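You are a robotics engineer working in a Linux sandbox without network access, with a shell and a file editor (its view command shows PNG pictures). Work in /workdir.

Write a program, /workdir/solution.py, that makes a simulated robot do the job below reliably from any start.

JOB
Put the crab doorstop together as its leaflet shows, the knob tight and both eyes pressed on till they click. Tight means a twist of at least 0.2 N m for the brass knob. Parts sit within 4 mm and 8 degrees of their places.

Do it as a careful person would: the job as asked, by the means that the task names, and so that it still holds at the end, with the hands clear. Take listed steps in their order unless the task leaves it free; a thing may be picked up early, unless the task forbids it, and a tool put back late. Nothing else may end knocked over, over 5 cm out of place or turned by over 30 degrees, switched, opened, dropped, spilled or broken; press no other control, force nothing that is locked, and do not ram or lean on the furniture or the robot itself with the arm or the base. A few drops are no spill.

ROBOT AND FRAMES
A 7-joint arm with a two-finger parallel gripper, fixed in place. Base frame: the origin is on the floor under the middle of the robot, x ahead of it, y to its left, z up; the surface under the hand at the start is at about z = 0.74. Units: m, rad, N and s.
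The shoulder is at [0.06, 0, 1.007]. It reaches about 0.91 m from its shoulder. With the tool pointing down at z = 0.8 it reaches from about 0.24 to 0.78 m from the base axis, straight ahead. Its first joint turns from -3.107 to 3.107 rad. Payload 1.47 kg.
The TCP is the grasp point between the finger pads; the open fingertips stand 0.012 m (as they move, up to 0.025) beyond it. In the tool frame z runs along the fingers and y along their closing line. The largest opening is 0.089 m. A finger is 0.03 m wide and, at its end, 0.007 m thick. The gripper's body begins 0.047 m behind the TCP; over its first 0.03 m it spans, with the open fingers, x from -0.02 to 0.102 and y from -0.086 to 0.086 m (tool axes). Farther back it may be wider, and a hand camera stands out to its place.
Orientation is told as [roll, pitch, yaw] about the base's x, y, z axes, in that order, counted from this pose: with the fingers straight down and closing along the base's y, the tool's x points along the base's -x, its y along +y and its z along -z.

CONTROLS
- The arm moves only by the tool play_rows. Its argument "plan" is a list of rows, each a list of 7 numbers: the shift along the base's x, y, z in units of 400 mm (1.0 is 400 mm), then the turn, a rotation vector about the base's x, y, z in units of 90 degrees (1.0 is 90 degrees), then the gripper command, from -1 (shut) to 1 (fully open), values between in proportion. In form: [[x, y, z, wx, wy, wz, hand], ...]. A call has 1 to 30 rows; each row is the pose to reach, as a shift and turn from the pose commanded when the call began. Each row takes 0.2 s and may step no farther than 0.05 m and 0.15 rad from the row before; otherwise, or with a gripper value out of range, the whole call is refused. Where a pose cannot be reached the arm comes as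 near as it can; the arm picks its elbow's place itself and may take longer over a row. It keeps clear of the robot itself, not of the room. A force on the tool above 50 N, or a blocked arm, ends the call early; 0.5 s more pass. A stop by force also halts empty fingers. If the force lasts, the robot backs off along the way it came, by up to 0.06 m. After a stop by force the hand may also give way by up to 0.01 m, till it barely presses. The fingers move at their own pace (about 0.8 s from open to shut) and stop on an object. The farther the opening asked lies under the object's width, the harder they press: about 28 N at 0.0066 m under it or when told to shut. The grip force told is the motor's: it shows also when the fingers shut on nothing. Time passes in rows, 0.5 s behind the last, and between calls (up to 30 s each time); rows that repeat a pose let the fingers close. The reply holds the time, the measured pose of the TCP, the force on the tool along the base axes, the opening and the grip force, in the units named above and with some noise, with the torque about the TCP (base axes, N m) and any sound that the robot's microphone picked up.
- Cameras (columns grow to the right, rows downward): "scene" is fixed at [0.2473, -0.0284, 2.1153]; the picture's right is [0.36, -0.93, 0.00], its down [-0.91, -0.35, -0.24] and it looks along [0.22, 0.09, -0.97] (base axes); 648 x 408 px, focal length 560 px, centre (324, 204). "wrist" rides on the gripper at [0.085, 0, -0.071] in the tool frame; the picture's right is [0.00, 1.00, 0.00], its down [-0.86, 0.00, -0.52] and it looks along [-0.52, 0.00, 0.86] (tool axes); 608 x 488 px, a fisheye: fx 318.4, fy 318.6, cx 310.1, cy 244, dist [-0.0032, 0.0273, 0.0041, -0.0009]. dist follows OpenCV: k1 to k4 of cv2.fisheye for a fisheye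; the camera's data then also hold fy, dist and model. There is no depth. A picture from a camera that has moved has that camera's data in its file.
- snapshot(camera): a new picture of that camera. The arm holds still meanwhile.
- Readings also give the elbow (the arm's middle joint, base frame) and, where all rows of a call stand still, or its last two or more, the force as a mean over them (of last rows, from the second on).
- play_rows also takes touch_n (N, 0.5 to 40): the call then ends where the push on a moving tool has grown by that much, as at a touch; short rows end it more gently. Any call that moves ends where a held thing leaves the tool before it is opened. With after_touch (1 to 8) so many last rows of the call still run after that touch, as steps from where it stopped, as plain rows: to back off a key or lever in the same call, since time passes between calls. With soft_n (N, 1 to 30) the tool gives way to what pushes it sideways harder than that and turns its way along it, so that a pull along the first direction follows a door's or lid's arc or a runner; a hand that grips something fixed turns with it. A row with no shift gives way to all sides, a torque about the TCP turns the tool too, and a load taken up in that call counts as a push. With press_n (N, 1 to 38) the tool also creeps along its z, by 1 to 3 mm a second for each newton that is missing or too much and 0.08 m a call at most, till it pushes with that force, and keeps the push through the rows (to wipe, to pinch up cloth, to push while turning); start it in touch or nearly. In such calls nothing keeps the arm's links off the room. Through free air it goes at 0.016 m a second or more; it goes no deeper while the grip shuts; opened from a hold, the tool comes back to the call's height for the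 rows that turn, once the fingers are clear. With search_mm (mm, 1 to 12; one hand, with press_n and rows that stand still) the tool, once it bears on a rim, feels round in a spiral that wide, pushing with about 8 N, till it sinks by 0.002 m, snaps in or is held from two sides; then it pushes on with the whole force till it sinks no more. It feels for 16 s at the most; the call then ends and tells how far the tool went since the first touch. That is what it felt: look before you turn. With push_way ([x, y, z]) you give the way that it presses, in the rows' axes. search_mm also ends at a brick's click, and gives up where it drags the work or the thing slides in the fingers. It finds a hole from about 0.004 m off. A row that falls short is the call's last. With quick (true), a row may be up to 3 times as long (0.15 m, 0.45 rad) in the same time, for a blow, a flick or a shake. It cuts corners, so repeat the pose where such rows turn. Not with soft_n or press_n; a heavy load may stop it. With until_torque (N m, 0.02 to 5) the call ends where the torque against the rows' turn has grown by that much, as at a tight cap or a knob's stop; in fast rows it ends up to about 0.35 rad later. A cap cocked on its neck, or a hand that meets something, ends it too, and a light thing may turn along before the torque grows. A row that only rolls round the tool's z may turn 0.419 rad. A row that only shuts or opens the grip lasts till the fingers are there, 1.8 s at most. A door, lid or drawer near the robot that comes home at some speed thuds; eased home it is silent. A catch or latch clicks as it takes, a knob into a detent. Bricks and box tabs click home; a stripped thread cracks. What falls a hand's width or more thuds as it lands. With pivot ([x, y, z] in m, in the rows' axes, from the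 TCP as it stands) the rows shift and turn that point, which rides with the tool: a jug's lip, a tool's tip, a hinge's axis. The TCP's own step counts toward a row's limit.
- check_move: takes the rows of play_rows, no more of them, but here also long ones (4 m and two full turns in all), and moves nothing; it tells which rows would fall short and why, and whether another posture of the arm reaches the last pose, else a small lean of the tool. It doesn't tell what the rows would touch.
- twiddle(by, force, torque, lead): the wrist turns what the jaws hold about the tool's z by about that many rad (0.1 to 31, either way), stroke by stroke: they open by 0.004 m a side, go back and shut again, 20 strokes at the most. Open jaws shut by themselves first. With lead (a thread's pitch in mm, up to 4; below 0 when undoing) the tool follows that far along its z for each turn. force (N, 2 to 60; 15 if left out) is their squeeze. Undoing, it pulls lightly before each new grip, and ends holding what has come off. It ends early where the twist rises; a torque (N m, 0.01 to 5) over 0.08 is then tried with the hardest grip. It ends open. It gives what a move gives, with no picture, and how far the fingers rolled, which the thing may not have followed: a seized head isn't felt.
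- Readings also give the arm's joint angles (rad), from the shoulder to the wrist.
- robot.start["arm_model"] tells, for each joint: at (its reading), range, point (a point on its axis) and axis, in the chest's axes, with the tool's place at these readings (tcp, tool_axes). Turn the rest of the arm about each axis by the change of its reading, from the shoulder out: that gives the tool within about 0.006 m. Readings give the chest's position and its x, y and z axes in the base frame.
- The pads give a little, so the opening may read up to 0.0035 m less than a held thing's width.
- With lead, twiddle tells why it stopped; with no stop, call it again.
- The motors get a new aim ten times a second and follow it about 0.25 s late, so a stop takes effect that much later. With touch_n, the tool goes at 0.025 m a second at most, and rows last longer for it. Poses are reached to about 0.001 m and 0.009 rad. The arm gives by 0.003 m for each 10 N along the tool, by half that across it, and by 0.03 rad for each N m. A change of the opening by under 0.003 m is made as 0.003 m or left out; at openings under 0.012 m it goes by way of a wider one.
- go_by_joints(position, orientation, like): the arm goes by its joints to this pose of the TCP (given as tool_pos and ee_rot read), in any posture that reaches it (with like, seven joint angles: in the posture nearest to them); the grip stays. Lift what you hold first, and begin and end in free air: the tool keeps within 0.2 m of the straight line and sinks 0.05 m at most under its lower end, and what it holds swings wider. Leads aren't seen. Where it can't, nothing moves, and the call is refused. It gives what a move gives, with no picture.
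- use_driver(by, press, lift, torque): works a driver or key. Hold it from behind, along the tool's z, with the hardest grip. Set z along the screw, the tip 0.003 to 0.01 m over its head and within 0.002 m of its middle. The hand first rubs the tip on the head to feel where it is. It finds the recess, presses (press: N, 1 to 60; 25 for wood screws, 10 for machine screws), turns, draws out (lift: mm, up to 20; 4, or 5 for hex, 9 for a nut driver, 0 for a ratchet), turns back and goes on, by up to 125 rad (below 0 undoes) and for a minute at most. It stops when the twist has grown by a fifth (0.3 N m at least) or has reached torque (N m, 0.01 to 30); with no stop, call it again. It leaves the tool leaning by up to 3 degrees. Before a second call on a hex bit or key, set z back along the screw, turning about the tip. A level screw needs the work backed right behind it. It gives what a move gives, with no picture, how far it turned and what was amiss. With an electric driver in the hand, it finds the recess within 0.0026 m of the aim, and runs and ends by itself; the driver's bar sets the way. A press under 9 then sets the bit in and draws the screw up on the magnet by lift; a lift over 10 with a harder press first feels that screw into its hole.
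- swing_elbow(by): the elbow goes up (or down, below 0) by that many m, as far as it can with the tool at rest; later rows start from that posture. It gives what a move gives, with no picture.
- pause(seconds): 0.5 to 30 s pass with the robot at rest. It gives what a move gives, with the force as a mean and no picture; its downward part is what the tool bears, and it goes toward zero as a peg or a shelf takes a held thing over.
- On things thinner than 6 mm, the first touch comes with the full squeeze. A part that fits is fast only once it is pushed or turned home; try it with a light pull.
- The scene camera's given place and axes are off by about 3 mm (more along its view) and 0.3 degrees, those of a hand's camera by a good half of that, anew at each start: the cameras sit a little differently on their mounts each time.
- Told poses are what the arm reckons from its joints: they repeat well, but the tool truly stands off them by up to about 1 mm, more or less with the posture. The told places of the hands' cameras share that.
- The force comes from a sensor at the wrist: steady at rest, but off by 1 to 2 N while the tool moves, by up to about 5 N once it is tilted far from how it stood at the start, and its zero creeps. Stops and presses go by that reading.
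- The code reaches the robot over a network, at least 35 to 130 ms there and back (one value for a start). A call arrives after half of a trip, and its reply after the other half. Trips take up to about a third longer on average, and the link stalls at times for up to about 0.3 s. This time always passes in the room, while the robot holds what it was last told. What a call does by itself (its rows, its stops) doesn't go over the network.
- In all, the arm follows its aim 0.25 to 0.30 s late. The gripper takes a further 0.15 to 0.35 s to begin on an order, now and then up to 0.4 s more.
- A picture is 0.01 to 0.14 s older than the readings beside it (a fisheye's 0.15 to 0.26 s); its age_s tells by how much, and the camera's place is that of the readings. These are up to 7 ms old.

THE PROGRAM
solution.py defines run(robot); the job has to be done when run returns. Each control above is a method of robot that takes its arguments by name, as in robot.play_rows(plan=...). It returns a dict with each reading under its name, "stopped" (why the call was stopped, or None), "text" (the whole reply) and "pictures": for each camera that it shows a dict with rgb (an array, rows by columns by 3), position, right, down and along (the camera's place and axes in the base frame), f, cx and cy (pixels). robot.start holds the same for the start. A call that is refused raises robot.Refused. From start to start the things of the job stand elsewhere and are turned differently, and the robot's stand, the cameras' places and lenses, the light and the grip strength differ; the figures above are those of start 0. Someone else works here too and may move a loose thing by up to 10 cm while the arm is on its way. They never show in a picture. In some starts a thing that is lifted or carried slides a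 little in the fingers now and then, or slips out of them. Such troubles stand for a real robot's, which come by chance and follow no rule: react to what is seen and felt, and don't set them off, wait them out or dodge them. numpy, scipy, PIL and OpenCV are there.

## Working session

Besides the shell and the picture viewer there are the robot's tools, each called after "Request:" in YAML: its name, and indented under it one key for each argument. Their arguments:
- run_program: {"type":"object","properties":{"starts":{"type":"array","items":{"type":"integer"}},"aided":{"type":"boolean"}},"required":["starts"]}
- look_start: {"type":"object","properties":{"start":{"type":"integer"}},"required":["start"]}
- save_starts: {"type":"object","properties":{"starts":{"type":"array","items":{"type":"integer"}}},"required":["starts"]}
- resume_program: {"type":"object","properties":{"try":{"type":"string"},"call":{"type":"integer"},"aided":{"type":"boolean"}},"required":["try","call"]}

Start 0 reads:
clock: 0.0
tool_pos: [0.4592, -0.0597, 1.0128]
ee_rot: [0.0, 0.0, 0.0]
ft_force: [0.0, 0.0, 0.0]
ft_torque: [0.0, 0.0, 0.0]
finger_gap: 0.0889
grasp_force: 0.0
joint angles: [-1.662, -0.859, 1.101, 2.108, 0.742, 1.531, 2.354]
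elbow: [0.1251, 0.201, 1.2162]
chest position: [0.0, -0.0, 1.007]
chest axes: [[1.0, -0.0004, 0.0], [0.0004, 1.0, 0.0], [0.0, 0.0, 1.0]]
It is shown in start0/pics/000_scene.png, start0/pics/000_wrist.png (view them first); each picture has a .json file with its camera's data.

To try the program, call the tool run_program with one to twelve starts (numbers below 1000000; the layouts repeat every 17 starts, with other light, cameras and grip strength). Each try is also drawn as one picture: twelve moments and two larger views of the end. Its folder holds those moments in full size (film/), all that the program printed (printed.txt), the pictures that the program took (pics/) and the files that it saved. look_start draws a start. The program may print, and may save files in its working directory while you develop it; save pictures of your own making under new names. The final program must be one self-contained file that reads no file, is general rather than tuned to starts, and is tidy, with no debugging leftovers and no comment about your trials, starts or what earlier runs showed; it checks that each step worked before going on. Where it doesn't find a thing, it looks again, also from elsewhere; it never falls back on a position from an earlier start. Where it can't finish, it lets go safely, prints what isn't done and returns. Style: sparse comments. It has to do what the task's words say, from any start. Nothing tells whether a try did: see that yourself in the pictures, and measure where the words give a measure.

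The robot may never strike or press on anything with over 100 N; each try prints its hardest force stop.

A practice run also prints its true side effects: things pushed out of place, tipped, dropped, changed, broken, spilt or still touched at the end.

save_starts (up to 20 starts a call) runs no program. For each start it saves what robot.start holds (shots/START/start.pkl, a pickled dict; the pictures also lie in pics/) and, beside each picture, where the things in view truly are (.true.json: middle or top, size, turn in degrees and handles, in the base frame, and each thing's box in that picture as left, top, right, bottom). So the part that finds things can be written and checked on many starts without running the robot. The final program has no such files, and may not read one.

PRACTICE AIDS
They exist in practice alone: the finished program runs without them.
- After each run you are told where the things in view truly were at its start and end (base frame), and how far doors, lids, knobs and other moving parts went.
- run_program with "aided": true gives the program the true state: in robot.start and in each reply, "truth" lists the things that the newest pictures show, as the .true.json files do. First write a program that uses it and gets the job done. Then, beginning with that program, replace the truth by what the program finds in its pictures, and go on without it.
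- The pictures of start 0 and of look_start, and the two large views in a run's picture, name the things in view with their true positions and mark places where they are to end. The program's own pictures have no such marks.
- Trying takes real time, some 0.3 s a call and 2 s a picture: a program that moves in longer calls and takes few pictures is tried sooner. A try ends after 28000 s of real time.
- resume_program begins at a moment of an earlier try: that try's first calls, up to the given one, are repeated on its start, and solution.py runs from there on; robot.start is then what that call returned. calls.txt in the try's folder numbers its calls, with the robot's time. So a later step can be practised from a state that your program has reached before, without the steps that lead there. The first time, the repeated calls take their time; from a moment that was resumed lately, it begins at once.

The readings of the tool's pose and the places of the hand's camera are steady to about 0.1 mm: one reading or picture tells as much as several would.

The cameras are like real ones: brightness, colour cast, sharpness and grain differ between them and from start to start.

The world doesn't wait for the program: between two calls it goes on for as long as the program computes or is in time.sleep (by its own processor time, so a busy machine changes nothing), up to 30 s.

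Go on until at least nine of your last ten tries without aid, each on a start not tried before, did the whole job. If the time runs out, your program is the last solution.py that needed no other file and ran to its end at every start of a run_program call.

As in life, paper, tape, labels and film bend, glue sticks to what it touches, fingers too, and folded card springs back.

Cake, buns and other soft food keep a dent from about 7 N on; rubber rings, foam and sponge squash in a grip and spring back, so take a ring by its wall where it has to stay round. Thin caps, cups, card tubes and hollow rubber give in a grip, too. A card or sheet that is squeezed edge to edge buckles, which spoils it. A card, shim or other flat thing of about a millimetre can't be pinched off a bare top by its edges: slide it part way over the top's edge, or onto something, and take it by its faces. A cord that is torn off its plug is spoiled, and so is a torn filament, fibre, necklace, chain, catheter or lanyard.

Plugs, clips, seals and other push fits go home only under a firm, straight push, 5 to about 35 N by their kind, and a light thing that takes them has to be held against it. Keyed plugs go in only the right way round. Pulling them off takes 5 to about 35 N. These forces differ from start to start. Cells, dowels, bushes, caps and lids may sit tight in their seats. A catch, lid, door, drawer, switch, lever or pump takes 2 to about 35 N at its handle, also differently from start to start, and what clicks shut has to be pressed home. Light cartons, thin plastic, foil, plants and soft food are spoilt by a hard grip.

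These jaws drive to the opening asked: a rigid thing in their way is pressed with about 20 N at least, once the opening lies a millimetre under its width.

```bash
cd /workdir; ls -laR . | head -50; cat start0/pics/*.json; nproc; python3 -V
```

```text
.:
total 16
drwxr-xr-x  4 agent agent 4096 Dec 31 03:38 .
drwxr-xr-x 22 root  root  4096 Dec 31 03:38 ..
drwxr-xr-x  2 agent agent 4096 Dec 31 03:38 pics
drwxr-xr-x  3 agent agent 4096 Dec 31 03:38 start0

./pics:
total 8
drwxr-xr-x 2 agent agent 4096 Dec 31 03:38 .
drwxr-xr-x 4 agent agent 4096 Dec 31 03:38 ..

./start0:
total 12
drwxr-xr-x 3 agent agent 4096 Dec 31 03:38 .
drwxr-xr-x 4 agent agent 4096 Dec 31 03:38 ..
drwxr-xr-x 2 agent agent 4096 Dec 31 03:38 pics

./start0/pics:
total 712
drwxr-xr-x 2 agent agent   4096 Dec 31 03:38 .
drwxr-xr-x 3 agent agent   4096 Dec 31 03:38 ..
-rw-r--r-- 1 agent agent    199 Jan  1  1970 000_scene.json
-rw-r--r-- 1 agent agent 369722 Jan  1  1970 000_scene.png
-rw-r--r-- 1 agent agent    271 Jan  1  1970 000_wrist.json
-rw-r--r-- 1 agent agent 339586 Jan  1  1970 000_wrist.png
{"position": [0.2473, -0.0284, 2.1153], "right": [0.3576, -0.9339, 0.0], "down": [-0.9071, -0.3474, -0.2379], "along": [0.2221, 0.0851, -0.9713], "f": 560.5, "cx": 324.0, "cy": 204.0, "age_s": 0.113}{"position": [0.374, -0.0595, 1.0834], "right": [0.0007, 1.0, 0.0009], "down": [0.8566, -0.001, 0.5159], "along": [0.5159, 0.0004, -0.8566], "f": 318.4, "cx": 310.1, "cy": 244.0, "fy": 318.6, "dist": [-0.0032, 0.0273, 0.0041, -0.0009], "model": "fisheye", "age_s": 0.218}2
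Python 3.13.15
```

View /workdir/start0/pics/000_scene.png

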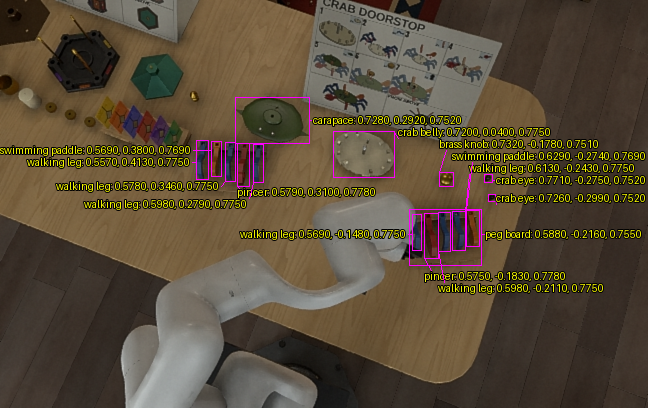

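View /workdir/start0/pics/000_wrist.png

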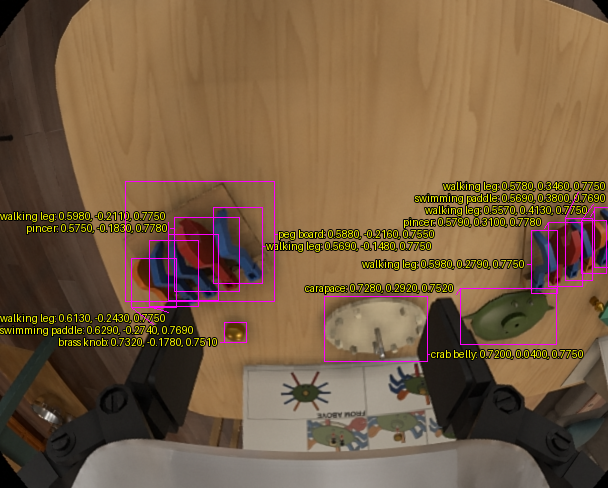

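Request:
save_starts:
  starts: [0,1,2,3,4,5,6,7,8,9,10,11,12,13,14,15,16]

```text
shots/0: start.pkl, pics/000_scene.true.json, pics/000_wrist.true.json
shots/1: start.pkl, pics/000_scene.true.json, pics/000_wrist.true.json
shots/2: start.pkl, pics/000_scene.true.json, pics/000_wrist.true.json
shots/3: start.pkl, pics/000_scene.true.json, pics/000_wrist.true.json
shots/4: start.pkl, pics/000_scene.true.json, pics/000_wrist.true.json
shots/5: start.pkl, pics/000_scene.true.json, pics/000_wrist.true.json
shots/6: start.pkl, pics/000_scene.true.json, pics/000_wrist.true.json
shots/7: start.pkl, pics/000_scene.true.json, pics/000_wrist.true.json
shots/8: start.pkl, pics/000_scene.true.json, pics/000_wrist.true.json
shots/9: start.pkl, pics/000_scene.true.json, pics/000_wrist.true.json
shots/10: start.pkl, pics/000_scene.true.json, pics/000_wrist.true.json
shots/11: start.pkl, pics/000_scene.true.json, pics/000_wrist.true.json
shots/12: start.pkl, pics/000_scene.true.json, pics/000_wrist.true.json
shots/13: start.pkl, pics/000_scene.true.json, pics/000_wrist.true.json
shots/14: start.pkl, pics/000_scene.true.json, pics/000_wrist.true.json
shots/15: start.pkl, pics/000_scene.true.json, pics/000_wrist.true.json
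shots/16: start.pkl, pics/000_scene.true.json, pics/000_wrist.true.json
```

```bash
cd /workdir; ls -R shots | head -30; cat shots/0/pics/*scene*.true.json; python3 -c "
import pickle
d=pickle.load(open('shots/0/start.pkl','rb'))
for k,v in d.items():
    if k!='pictures': print(k,v)
"; pip list 2>/dev/null; free -g
```

```text
shots:
0
1
10
11
12
13
14
15
16
2
3
4
5
6
7
8
9

shots/0:
pics
start.pkl

shots/0/pics:
000_scene.json
000_scene.png
000_scene.true.json
000_wrist.json
000_wrist.png
000_wrist.true.json
{"time_s": 0.0, "things": [{"name": "walking leg", "centre": [0.557, 0.413, 0.775], "size": [0.093, 0.016, 0.058], "yaw": -163.0, "tilt": 0, "foot_top_z": [0.746, 0.803], "box": [196, 140, 208, 179]}, {"name": "swimming paddle", "centre": [0.569, 0.38, 0.769], "size": [0.09, 0.016, 0.046], "yaw": -163.0, "tilt": 0, "foot_top_z": [0.746, 0.791], "box": [211, 141, 221, 176]}, {"name": "walking leg", "centre": [0.578, 0.346, 0.775], "size": [0.093, 0.016, 0.058], "yaw": -163.0, "tilt": 0, "foot_top_z": [0.746, 0.803], "box": [225, 142, 235, 181]}, {"name": "pincer", "centre": [0.579, 0.31, 0.778], "size": [0.112, 0.016, 0.064], "yaw": -163.0, "tilt": 0, "foot_top_z": [0.746, 0.809], "box": [237, 143, 249, 186]}, {"name": "walking leg", "centre": [0.598, 0.279, 0.775], "size": [0.093, 0.016, 0.058], "yaw": -163.0, "tilt": 0, "foot_top_z": [0.746, 0.803], "box": [253, 144, 263, 182]}, {"name": "walking leg", "centre": [0.569, -0.148, 0.775], "size": [0.093, 0.016, 0.058], "yaw": -155.0, "tilt": 0, "foot_top_z": [0.746, 0.803], "box": [412, 214, 421, 250]}, {"name": "pincer", "centre": [0.575, -0.183, 0.778], "size": [0.112, 0.016, 0.064], "yaw": -155.0, "tilt": 0, "foot_top_z": [0.746, 0.809], "box": [424, 213, 438, 258]}, {"name": "walking leg", "centre": [0.598, -0.211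, 0.775], "size": [0.093, 0.016, 0.058], "yaw": -155.0, "tilt": 0, "foot_top_z": [0.746, 0.803], "box": [438, 212, 450, 251]}, {"name": "walking leg", "centre": [0.613, -0.243, 0.775], "size": [0.093, 0.016, 0.058], "yaw": -155.0, "tilt": 0, "foot_top_z": [0.746, 0.803], "box": [452, 211, 465, 250]}, {"name": "swimming paddle", "centre": [0.629, -0.274, 0.769], "size": [0.09, 0.016, 0.046], "yaw": -155.0, "tilt": 0, "foot_top_z": [0.746, 0.791], "box": [466, 210, 479, 246]}, {"name": "carapace", "centre": [0.728, 0.292, 0.752], "size": [0.208, 0.115, 0.025], "yaw": -89.0, "tilt": 0, "foot_top_z": [0.74, 0.765], "box": [235, 97, 309, 143]}, {"name": "brass knob", "centre": [0.732, -0.178, 0.751], "size": [0.032, 0.032, 0.023], "yaw": -108.0, "tilt": 0, "foot_top_z": [0.74, 0.763], "box": [439, 172, 453, 186]}, {"name": "crab eye", "centre": [0.771, -0.275, 0.752], "size": [0.016, 0.016, 0.025], "yaw": -86.0, "tilt": 0, "foot_top_z": [0.74, 0.765], "box": [484, 174, 492, 182]}, {"name": "crab eye", "centre": [0.726, -0.299, 0.752], "size": [0.016, 0.016, 0.025], "yaw": -117.0, "tilt": 0, "foot_top_z": [0.74, 0.765], "box": [488, 194, 495, 201]}, {"name": "peg board", "centre": [0.588, -0.216, 0.755], "size": [0.176, 0.126, 0.03], "yaw": -65.0, "tilt": 0, "foot_top_z": [0.74, 0.77], "box": [409, 209, 481, 265]}, {"name": "crab belly", "centre": [0.72, 0.04, 0.775], "size": [0.16, 0.112, 0.07], "yaw": -90.0, "tilt": 0, "foot_top_z": [0.74, 0.81], "box": [333, 131, 394, 177]}]}stopped None
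text clock: 0.0
tool_pos: [0.4592, -0.0597, 1.0128]
ee_rot: [0.0, 0.0, 0.0]
ft_force: [0.0, 0.0, 0.0]
ft_torque: [0.0, 0.0, 0.0]
finger_gap: 0.0889
grasp_force: 0.0
joint angles: [-1.662, -0.859, 1.101, 2.108, 0.742, 1.531, 2.354]
elbow: [0.1251, 0.201, 1.2162]
chest position: [0.0, -0.0, 1.007]
chest axes: [[1.0, -0.0004, 0.0], [0.0004, 1.0, 0.0], [0.0, 0.0, 1.0]]
clock 0.0
tool_pos [0.4592, -0.0597, 1.0128]
ee_rot [0.0, 0.0, 0.0]
ft_force [0.0, 0.0, 0.0]
ft_torque [0.0, 0.0, 0.0]
finger_gap 0.0889
grasp_force 0.0
joint angles [-1.662, -0.859, 1.101, 2.108, 0.742, 1.531, 2.354]
elbow [0.1251, 0.201, 1.2162]
chest position [0.0, -0.0, 1.007]
chest axes [[1.0, -0.0004, 0.0], [0.0004, 1.0, 0.0], [0.0, 0.0, 1.0]]
arm_model {'at': [-1.66138, -0.85905, 1.10148, 2.10836, 0.74229, 1.53118, 2.35393], 'range': [[-3.05433, 3.05433], [-2.02458, 2.05949], [-3.05433, 3.05433], [-0.05236, 3.15905], [-3.05433, 3.05433], [-1.65806, 3.10669], [-3.05433, 3.05433]], 'point': [[0.06, 0.0, 0.0], [0.06, 0.0, 0.0], [0.0801, 0.221, 0.1914], [0.1253, 0.2013, 0.2094], [0.4055, -0.0059, 0.2526], [0.4055, -0.0059, 0.2526], [0.4591, -0.0597, 0.1556]], 'axis': [[0.0, 0.0, 1.0], [0.9959, -0.0905, 0.0], [0.0685, 0.7541, 0.6531], [0.5031, 0.5392, -0.6754], [0.7049, -0.7081, -0.0403], [0.7087, 0.7055, 0.0001], [-0.0004, 0.0005, -1.0]], 'slides': [False, False, False, False, False, False, False], 'tcp': [0.459, -0.0597, 0.0058], 'tool_axes': [[-1.0, 0.0, 0.0004], [0.0, 1.0, 0.0005], [-0.0004, 0.0005, -1.0]]}
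               total        used        free      shared  buff/cache   available
Mem:               3           0           3           0           0           3
Swap:              0           0           0
```

View /workdir/v/a.png

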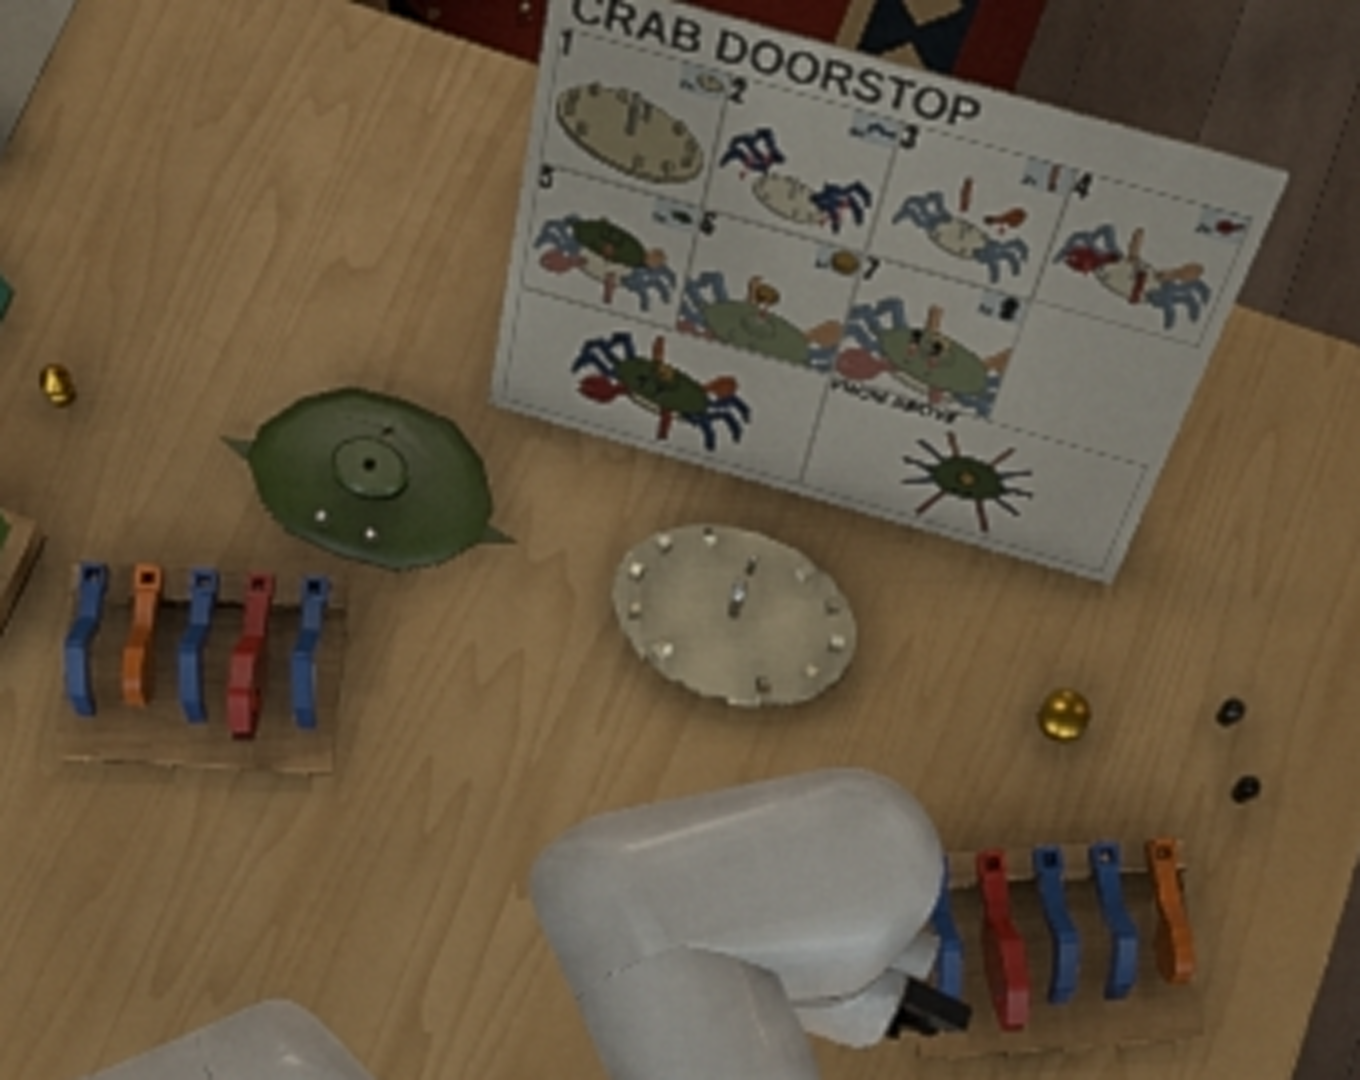

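View /workdir/v/sc0.png

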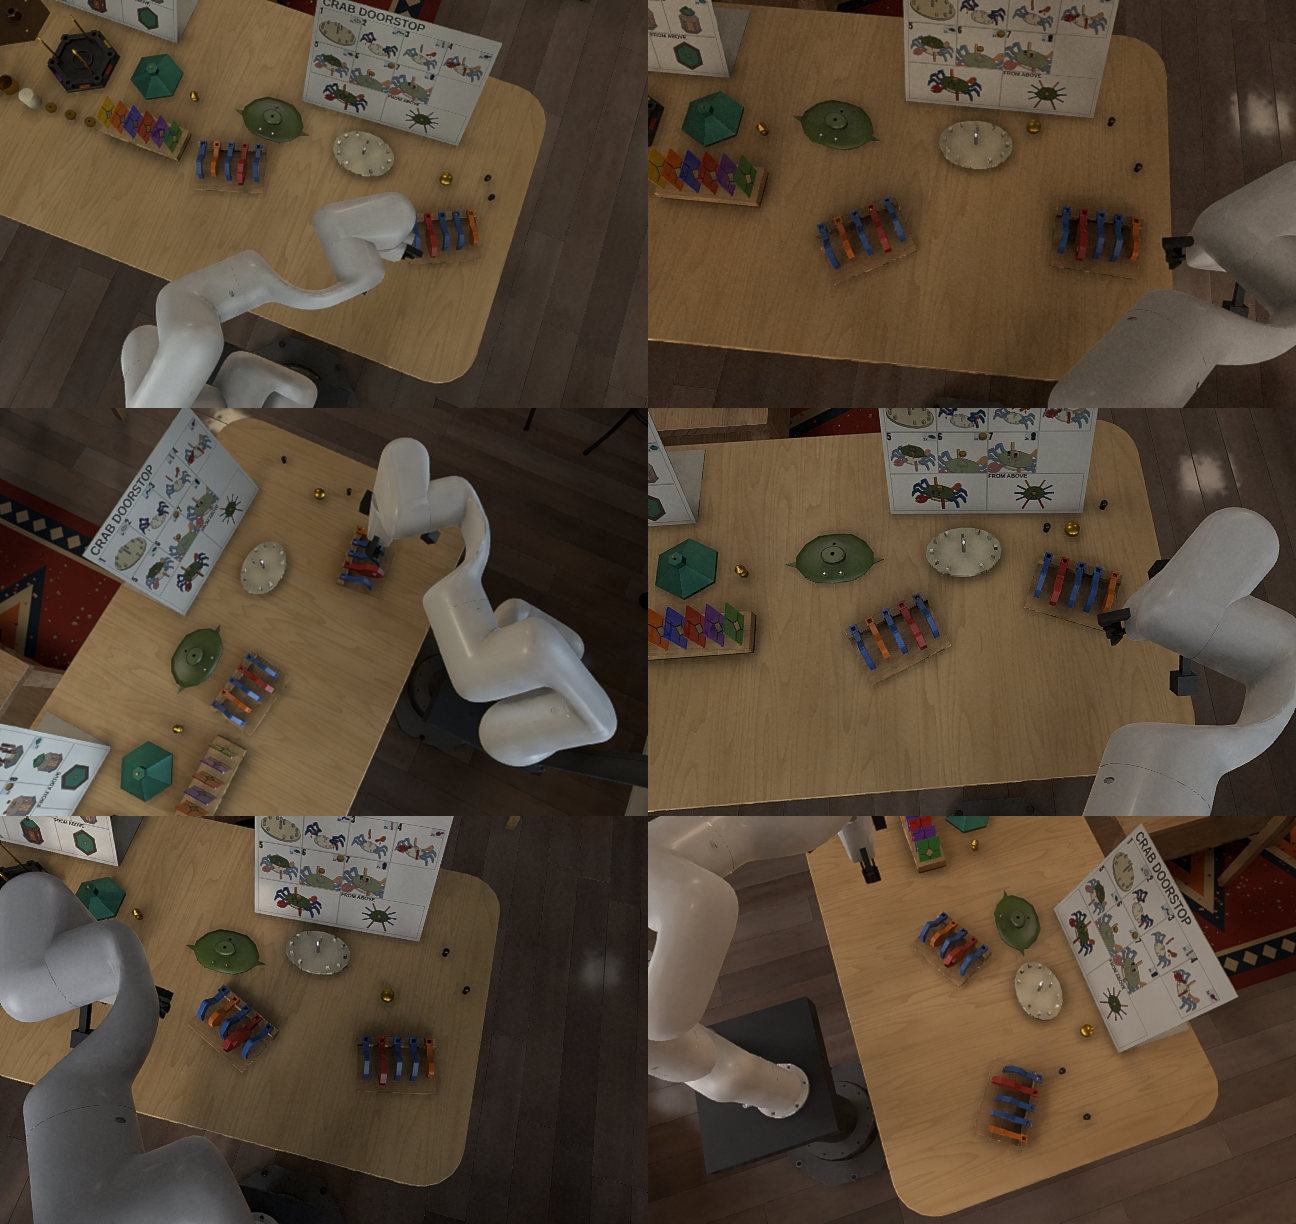

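View /workdir/v/sc1.png

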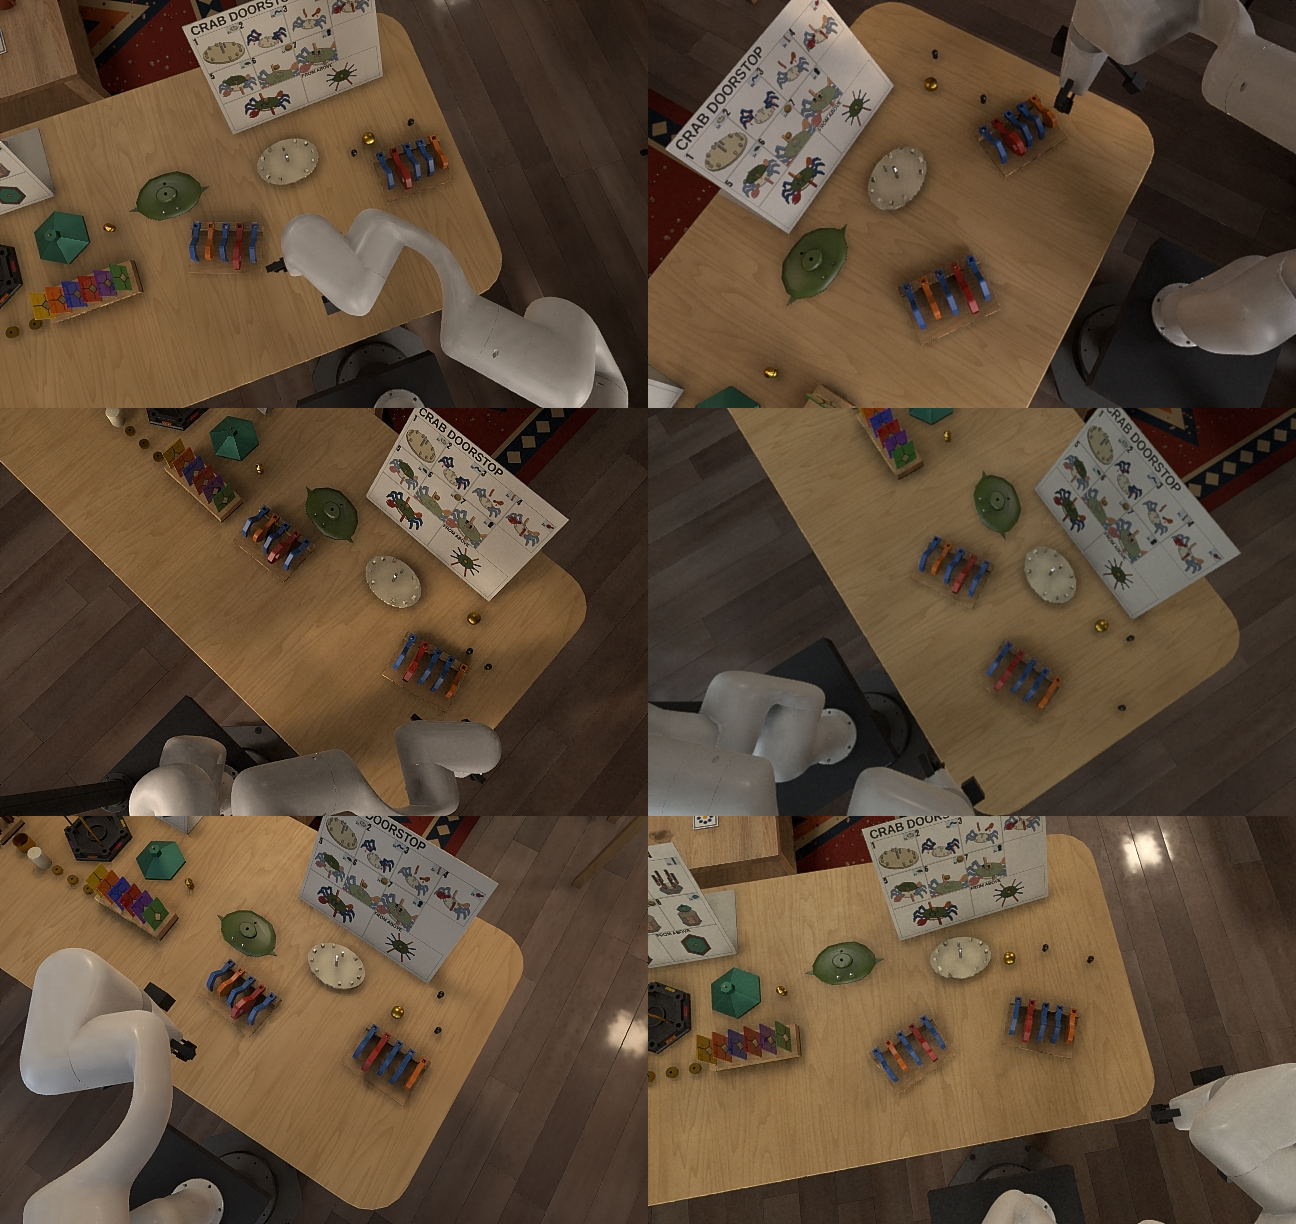

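View /workdir/v/sc2.png

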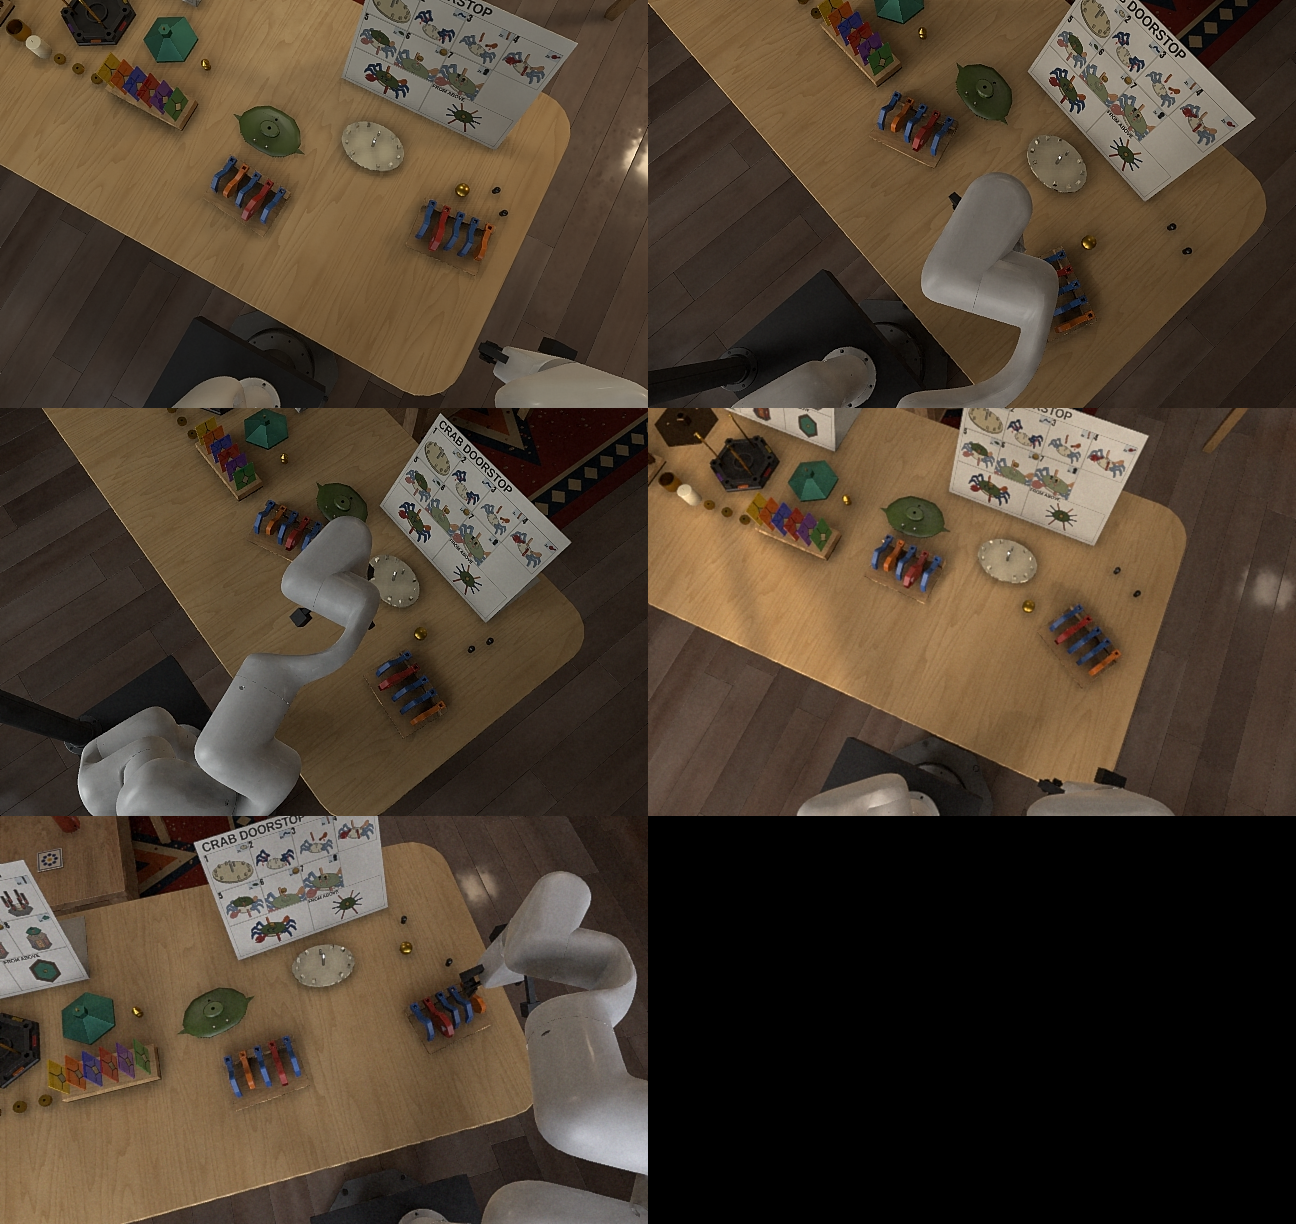

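```bash
cd /workdir; python3 -c "
import pickle,numpy as np
np.set_printoptions(precision=3,suppress=True,linewidth=200)
for i in range(17):
    d=pickle.load(open(f'shots/{i}/start.pkl','rb'))
    p=d['pictures']
    print(i,d['tool_pos'],d['ee_rot'],d['joint angles'],d['chest position'],d['chest axes'][0],d['elbow'])
    print('    ',p['scene']['position'],p['scene']['f'],p['scene']['rgb'].shape,p['wrist']['f'],p['wrist']['cx'],p['wrist']['cy'],p['wrist']['dist'],p['wrist']['rgb'].shape, np.array(p['wrist']['position'])-d['tool_pos'],p['wrist']['along'])
print(p['wrist'].keys())
"
```

```text
0 [0.4592, -0.0597, 1.0128] [0.0, 0.0, 0.0] [-1.662, -0.859, 1.101, 2.108, 0.742, 1.531, 2.354] [0.0, -0.0, 1.007] [1.0, -0.0004, 0.0] [0.1251, 0.201, 1.2162]
     [ 0.247 -0.028  2.115] 560.5 (408, 648, 3) 318.4 310.1 244.0 [-0.003  0.027  0.004 -0.001] (488, 608, 3) [-0.085  0.     0.071] [ 0.516  0.    -0.857]
1 [0.4195, -0.3303, 1.0286] [0.0, 0.0, 0.0] [-0.688, 0.031, -0.056, 1.826, 0.002, 1.285, 2.398] [0.0001, 0.0001, 1.0071] [1.0, 0.0, 0.0] [0.1059, -0.041, 1.2981]
     [ 0.167 -0.003  1.836] 560.5 (408, 648, 3) 318.4 310.1 244.0 [-0.003  0.027  0.004 -0.001] (488, 608, 3) [-0.085  0.001  0.071] [ 0.518  0.    -0.856]
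2 [0.4562, -0.0774, 0.9933] [0.0, 0.0, 0.0] [-1.71, -0.88, 1.133, 2.15, 0.775, 1.494, 2.293] [0.0, 0.0001, 1.007] [1.0, -0.0004, 0.0] [0.1369, 0.2028, 1.2109]
     [0.4   0.323 1.829] 419.0 (408, 648, 3) 318.4 310.1 244.0 [-0.003  0.027  0.004 -0.001] (488, 608, 3) [-0.086 -0.     0.071] [ 0.517  0.001 -0.856]
3 [0.4281, -0.2032, 1.0611] [0.0, 0.0, 0.0] [-0.726, -0.204, 0.199, 1.984, 0.04, 1.358, 2.602] [0.0001, 0.0, 1.0069] [1.0, -0.0004, 0.0] [0.0599, 0.0141, 1.3041]
     [0.223 0.06  1.78 ] 533.7 (408, 648, 3) 318.4 310.1 244.0 [-0.003  0.027  0.004 -0.001] (488, 608, 3) [-0.085  0.     0.071] [ 0.517  0.    -0.856]
4 [0.3999, 0.2536, 1.0805] [0.0, -0.001, 0.0] [0.667, -0.185, -0.021, 1.915, -0.005, 1.412, -2.496] [0.0002, 0.0001, 1.007] [1.0, -0.0004, 0.0] [0.059, -0.0021, 1.3049]
     [ 0.21  -0.103  1.756] 460.8 (408, 648, 3) 318.4 310.1 244.0 [-0.003  0.027  0.004 -0.001] (488, 608, 3) [-0.086  0.     0.07 ] [ 0.518  0.    -0.856]
5 [0.4159, 0.3351, 1.021] [0.0, 0.0, 0.0] [0.726, 0.035, 0.03, 1.843, -0.002, 1.262, -2.384] [0.0001, 0.0, 1.0072] [1.0, 0.0, 0.0] [0.1058, 0.0429, 1.2979]
     [ 0.432 -0.272  1.755] 427.4 (408, 648, 3) 318.4 310.1 244.0 [-0.003  0.027  0.004 -0.001] (488, 608, 3) [-0.085  0.001  0.071] [ 0.518 -0.001 -0.855]
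6 [0.4588, 0.0593, 0.9856] [0.0, 0.0, -0.002] [1.578, -0.756, -1.134, 2.183, -0.684, 1.389, -2.417] [0.0001, -0.0, 1.0071] [1.0, -0.0004, 0.0] [0.109, -0.185, 1.2351]
     [0.399 0.064 1.84 ] 445.7 (408, 648, 3) 318.4 310.1 244.0 [-0.003  0.027  0.004 -0.001] (488, 608, 3) [-0.085  0.     0.071] [ 0.518  0.001 -0.855]
7 [0.4572, -0.2067, 0.9878] [0.0, 0.0, -0.002] [-0.51, -0.086, 0.03, 2.077, 0.003, 1.15, 2.66] [0.0, 0.0, 1.0068] [1.0, -0.0004, 0.0] [0.0848, -0.0121, 1.303]
     [0.36  0.336 1.793] 511.0 (408, 648, 3) 318.4 310.1 244.0 [-0.003  0.027  0.004 -0.001] (488, 608, 3) [-0.086  0.     0.071] [ 0.517  0.001 -0.856]
8 [0.4548, -0.2798, 0.9854] [0.0, 0.0, 0.0] [-0.986, 0.038, 0.377, 1.946, -0.016, 1.161, 2.538] [-0.0001, -0.0002, 1.007] [1.0, -0.0004, 0.0] [0.109, -0.0391, 1.298]
     [ 0.293 -0.12   2.111] 560.5 (408, 648, 3) 318.4 310.1 244.0 [-0.003  0.027  0.004 -0.001] (488, 608, 3) [-0.085  0.     0.071] [ 0.517  0.    -0.856]
9 [0.2747, -0.2281, 1.0261] [-0.002, -0.002, 0.0] [-0.815, -0.572, 0.0, 2.391, 0.0, 1.321, 2.327] [-0.0002, 0.0, 1.0071] [1.0, 0.0, 0.0] [-0.018, 0.083, 1.2821]
     [ 0.394 -0.117  1.834] 445.6 (408, 648, 3) 318.4 310.1 244.0 [-0.003  0.027  0.004 -0.001] (488, 608, 3) [-0.085  0.001  0.071] [ 0.519 -0.001 -0.855]
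10 [0.3396, 0.1529, 1.0693] [0.0, -0.002, -0.002] [1.045, -0.606, -0.394, 2.243, -0.223, 1.468, -2.403] [-0.0, -0.0, 1.0071] [1.0, -0.0004, 0.0] [0.0141, -0.1199, 1.276]
     [ 0.351 -0.153  1.75 ] 415.7 (408, 648, 3) 318.4 310.1 244.0 [-0.003  0.027  0.004 -0.001] (488, 608, 3) [-0.085  0.     0.071] [ 0.518 -0.002 -0.856]
11 [0.254, -0.2702, 1.0782] [0.0, -0.002, 0.0] [-0.934, -0.494, -0.012, 2.187, -0.005, 1.449, 2.199] [-0.0001, -0.0, 1.007] [1.0, 0.0, 0.0] [0.004, 0.074, 1.29]
     [0.281 0.087 1.842] 446.8 (408, 648, 3) 318.4 310.1 244.0 [-0.003  0.027  0.004 -0.001] (488, 608, 3) [-0.085 -0.     0.071] [ 0.519 -0.    -0.855]
12 [0.4101, -0.3417, 1.0474] [0.0, 0.0, 0.0] [-0.853, 0.033, 0.082, 1.772, -0.003, 1.337, 2.372] [0.0002, -0.0001, 1.0069] [1.0, -0.0004, 0.0] [0.1038, -0.044, 1.2979]
     [ 0.391 -0.019  1.795] 442.8 (408, 648, 3) 318.4 310.1 244.0 [-0.003  0.027  0.004 -0.001] (488, 608, 3) [-0.085 -0.     0.071] [ 0.517 -0.001 -0.856]
13 [0.4371, -0.0181, 1.0541] [0.0, 0.0, 0.0] [1.342, -0.817, -0.956, 2.089, -0.639, 1.597, -2.588] [-0.0, 0.0, 1.0071] [1.0, -0.0004, 0.0] [0.058, -0.1978, 1.2302]
     [ 0.339 -0.085  1.817] 478.5 (408, 648, 3) 318.4 310.1 244.0 [-0.003  0.027  0.004 -0.001] (488, 608, 3) [-0.085 -0.     0.07 ] [ 0.518 -0.    -0.856]
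14 [0.4931, -0.0249, 1.0709] [-0.002, 0.0, 0.0] [1.499, -0.653, -1.148, 1.873, -0.59, 1.573, -2.7] [-0.0001, -0.0001, 1.0069] [1.0, -0.0004, 0.0] [0.096, -0.164, 1.2531]
     [ 0.238 -0.31   2.07 ] 560.4 (408, 648, 3) 318.4 310.1 244.0 [-0.003  0.027  0.004 -0.001] (488, 608, 3) [-0.085 -0.     0.07 ] [ 0.519 -0.002 -0.855]
15 [0.2569, -0.2539, 1.0413] [0.0, 0.0, 0.0] [-0.916, -0.541, 0.005, 2.327, 0.002, 1.356, 2.229] [0.0002, -0.0001, 1.007] [1.0, 0.0, 0.0] [-0.0039, 0.084, 1.2849]
     [ 0.272 -0.055  1.799] 433.2 (408, 648, 3) 318.4 310.1 244.0 [-0.003  0.027  0.004 -0.001] (488, 608, 3) [-0.085 -0.     0.07 ] [ 0.516 -0.001 -0.857]
16 [0.4811, -0.2308, 0.9864] [0.0, 0.0, 0.002] [-0.253, 0.024, -0.25, 1.958, 0.007, 1.161, 2.634] [-0.0, -0.0001, 1.0069] [1.0, -0.0004, 0.0] [0.1128, -0.0269, 1.2989]
     [0.197 0.175 1.768] 452.4 (408, 648, 3) 318.4 310.1 244.0 [-0.003  0.027  0.004 -0.001] (488, 608, 3) [-0.085  0.     0.071] [ 0.517  0.001 -0.856]
dict_keys(['position', 'right', 'down', 'along', 'f', 'cx', 'cy', 'fy', 'dist', 'model', 'age_s', 'rgb'])
```

```bash
cd /workdir; mkdir -p dev; cat > dev/base0.py <<'EOF'
import math, pickle, time
import numpy as np, cv2
from scipy.spatial.transform import Rotation as Rot
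np.set_printoptions(precision=4, suppress=True, linewidth=200)
R0 = np.diag([-1., 1., -1.])
def ori(yaw=0., pitch=0., roll=0.):
    return Rot.from_euler('xyz', [roll, pitch, yaw], degrees=True).as_matrix() @ R0
def rot_of(r):
    return Rot.from_euler('xyz', r['ee_rot']).as_matrix() @ R0
class Arm:
    def __init__(s, robot):
        s.robot = robot; s.r = robot.start; s.g = 1.0; s.sync(); s.log=[]
    def sync(s):
        s.p = np.array(s.r['tool_pos']); s.R = rot_of(s.r)
    def rows(s, way, step=0.045, astep=0.14):
        out=[]; p,R,g = s.p,s.R,s.g
        for (q,Q,h) in way:
            q=p if q is None else np.array(q,float); Q=R if Q is None else Q; h=g if h is None else h
            w=Rot.from_matrix(Q@R.T).as_rotvec()
            n=max(1,math.ceil(np.linalg.norm(q-p)/step),math.ceil(np.linalg.norm(w)/astep))
            for i in range(1,n+1):
                out.append((p+(q-p)*i/n, Rot.from_rotvec(w*i/n).as_matrix()@R, h))
            p,R,g=q,Q,h
        return out
    def play(s, rows, **kw):
        for k in range(0,len(rows),20):
            ch=rows[k:k+20]
            plan=[[*map(float,(q-s.p)/0.4),*map(float,Rot.from_matrix(Q@s.R.T).as_rotvec()/(math.pi/2)),float(h)] for q,Q,h in ch]
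            s.r=s.robot.play_rows(plan=plan,**kw)
            s.p,s.R,s.g=ch[-1]
            print('PLAY',s.p,kw,'|',s.r['text'].replace('\n',' ; '), '| stopped',s.r['stopped'], list(s.r.get('pictures',{})))
            if s.r['stopped']:
                s.sync(); break
        return s.r
    def go(s,p=None,R=None,g=None,step=0.045,astep=0.14,hold=0,**kw):
        rows=s.rows([(p,R,g)],step,astep)
        return s.play(rows+[rows[-1]]*hold,**kw)
    def snap(s,cam='wrist',tag=''):
        r=s.robot.snapshot(camera=cam)
        s.log.append((tag,cam,r))
        pickle.dump(s.log,open('log.pkl','wb'))
        return r
EOF
cat > dev/e1.py <<'EOF'
def run(robot):
    import os,sys
    print(os.getcwd(), os.path.exists('/workdir/dev'), sys.version)
    a=Arm(robot)
    a.go([0.5,0.04,1.0],ori(0,0),hold=1); a.snap()
    a.go([0.72,0.04,1.0],ori(0,-30),hold=1); a.snap(tag='leaf')
    a.go([0.76,0.12,0.96],ori(0,-30),hold=1); a.snap(tag='leaf')
    a.go([0.76,-0.04,0.96],ori(0,-30),hold=1); a.snap(tag='leaf')
    a.go([0.72,0.04,0.87],ori(0,0),hold=1); a.snap(tag='belly')
    a.go([0.70,0.04,0.84],ori(0,0),hold=1); a.snap(tag='belly')
    a.go([0.72,0.04,0.87],ori(60,0),hold=1); a.snap(tag='belly')
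    a.go([0.72,0.04,0.87],ori(-60,0),hold=1); a.snap(tag='belly')
    a.go([0.61,-0.2,0.85],ori(25,0),hold=1); a.snap(tag='board')
    a.go([0.61,-0.2,0.85],ori(-30,0),hold=1); a.snap(tag='board')
    a.go([0.59,-0.26,0.84],ori(100,0),hold=1); a.snap(tag='board')
    a.go([0.59,-0.16,0.84],ori(-65,0),hold=1); a.snap(tag='board')
    a.go([0.725,-0.19,0.80],ori(-20,-10),hold=1); a.snap(tag='knob')
    a.go([0.725,-0.28,0.79],ori(-20,-20),hold=1); a.snap(tag='eye')
    a.go([0.65,-0.2,0.9],ori(0,0))
    a.go([0.65,0.25,0.9],ori(0,0))
    a.go([0.70,0.28,0.82],ori(0,-5),hold=1); a.snap(tag='car')
    a.go([0.69,0.28,0.82],ori(60,-5),hold=1); a.snap(tag='car')
    print(robot.check_move(plan=[[0.3,0,0,0,0,0,1]]))
EOF
cat dev/base0.py dev/e1.py > solution.py
```

```text
(no output)
```

Request:
run_program:
  starts: [0]
  aided: true

```text
start 0: the program ran to its end; ended at 43 s after 36 calls; force stops 0; side effects: none; picture: runs/002_start0/film.png
truly, at the start (base frame, m): walking leg middle [0.557, 0.413, 0.775], turned -163.0 degrees; swimming paddle middle [0.569, 0.38, 0.769], turned -163.0 degrees; walking leg middle [0.578, 0.346, 0.775], turned -163.0 degrees; pincer middle [0.579, 0.31, 0.778], turned -163.0 degrees; walking leg middle [0.598, 0.279, 0.775], turned -163.0 degrees; walking leg middle [0.569, -0.148, 0.775], turned -155.0 degrees; pincer middle [0.575, -0.183, 0.778], turned -155.0 degrees; walking leg middle [0.598, -0.211, 0.775], turned -155.0 degrees; walking leg middle [0.613, -0.243, 0.775], turned -155.0 degrees; swimming paddle middle [0.629, -0.274, 0.769], turned -155.0 degrees; carapace middle [0.728, 0.292, 0.752], turned -89.0 degrees; brass knob middle [0.732, -0.178, 0.751], turned -108.0 degrees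; crab eye middle [0.771, -0.275, 0.752], turned -86.0 degrees; crab eye middle [0.726, -0.299, 0.752], turned -117.0 degrees; peg board middle [0.588, -0.216, 0.755], turned -65.0 degrees; crab belly middle [0.72, 0.04, 0.775], turned -90.0 degrees
truly, at the end (base frame, m): walking leg middle [0.557, 0.413, 0.775], turned -163.0 degrees; swimming paddle middle [0.569, 0.38, 0.769], turned -163.0 degrees; walking leg middle [0.578, 0.346, 0.775], turned -163.0 degrees; pincer middle [0.579, 0.31, 0.778], turned -163.0 degrees; walking leg middle [0.598, 0.279, 0.775], turned -163.0 degrees; walking leg middle [0.569, -0.148, 0.775], turned -155.0 degrees; pincer middle [0.575, -0.183, 0.778], turned -155.0 degrees; walking leg middle [0.598, -0.211, 0.775], turned -155.0 degrees; walking leg middle [0.613, -0.243, 0.775], turned -155.0 degrees; swimming paddle middle [0.629, -0.274, 0.769], turned -155.0 degrees; carapace middle [0.759, 0.358, 0.752], turned -89.0 degrees; brass knob middle [0.732, -0.178, 0.751], turned -108.0 degrees; crab eye middle [0.771, -0.275, 0.752], turned -86.0 degrees; crab eye middle [0.726, -0.299, 0.752], turned -117.0 degrees; peg board middle [0.568, 0.343, 0.755], turned -73.0 degrees; finial middle [0.71, 0.505, 0.758], turned -90.0 degrees
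arm is stretched; short by 0.067 m and 0.0 rad; no clear posture reaches the last pose from here; it does with the tool turned by [0.087, -0.524, -0.035] rad about the base axes)', 'truth': [{'name': 'walking leg', 'centre': [0.557, 0.413, 0.775], 'size': [0.093, 0.016, 0.058], 'yaw': -163.0, 'tilt': 0, 'foot_top_z': [0.746, 0.803]}, {'name': 'swimming paddle', 'centre': [0.569, 0.38, 0.769], 'size': [0.09, 0.016, 0.046], 'yaw': -163.0, 'tilt': 0, 'foot_top_z': [0.746, 0.791]}, {'name': 'walking leg', 'centre': [0.578, 0.346, 0.775], 'size': [0.093, 0.016, 0.058], 'yaw': -163.0, 'tilt': 0, 'foot_top_z': [0.746, 0.803]}, {'name': 'pincer', 'centre': [0.579, 0.31, 0.778], 'size': [0.112, 0.016, 0.064], 'yaw': -163.0, 'tilt': 0, 'foot_top_z': [0.746, 0.809]}, {'name': 'walking leg', 'centre': [0.598, 0.279, 0.775], 'size': [0.093, 0.016, 0.058], 'yaw': -163.0, 'tilt': 0, 'foot_top_z': [0.746, 0.803]}, {'name': 'walking leg', 'centre': [0.569, -0.148, 0.775], 'size': [0.093, 0.016, 0.058], 'yaw': -155.0, 'tilt': 0, 'foot_top_z': [0.746, 0.803]}, {'name': 'pincer', 'centre': [0.575, -0.183, 0.778], 'size': [0.112, 0.016, 0.064], 'yaw': -155.0, 'tilt': 0, 'foot_top_z': [0.746, 0.809]}, {'name': 'walking leg', 'centre': [0.598, -0.211, 0.775], 'size': [0.093, 0.016, 0.058], 'yaw': -155.0, 'tilt': 0, 'foot_top_z': [0.746, 0.803]}, {'name': 'walking leg', 'centre': [0.613, -0.243, 0.775], 'size': [0.093, 0.016, 0.058], 'yaw': -155.0, 'tilt': 0, 'foot_top_z': [0.746, 0.803]}, {'name': 'swimming paddle', 'centre': [0.629, -0.274, 0.769], 'size': [0.09, 0.016, 0.046], 'yaw': -155.0, 'tilt': 0, 'foot_top_z': [0.746, 0.791]}, {'name': 'carapace', 'centre': [0.759, 0.358, 0.752], 'size': [0.208, 0.115, 0.025], 'yaw': -89.0, 'tilt': 0, 'foot_top_z': [0.74, 0.765]}, {'name': 'brass knob',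 'centre': [0.732, -0.178, 0.751], 'size': [0.032, 0.032, 0.023], 'yaw': -108.0, 'tilt': 0, 'foot_top_z': [0.74, 0.763]}, {'name': 'crab eye', 'centre': [0.771, -0.275, 0.752], 'size': [0.016, 0.016, 0.025], 'yaw': -86.0, 'tilt': 0, 'foot_top_z': [0.74, 0.765]}, {'name': 'crab eye', 'centre': [0.726, -0.299, 0.752], 'size': [0.016, 0.016, 0.025], 'yaw': -117.0, 'tilt': 0, 'foot_top_z': [0.74, 0.765]}, {'name': 'peg board', 'centre': [0.568, 0.343, 0.755], 'size': [0.176, 0.126, 0.03], 'yaw': -73.0, 'tilt': 0, 'foot_top_z': [0.74, 0.77]}, {'name': 'finial', 'centre': [0.71, 0.505, 0.758], 'size': [0.021, 0.021, 0.036], 'yaw': -90.0, 'tilt': 0, 'foot_top_z': [0.74, 0.776]}], 'pictures': {}}
```

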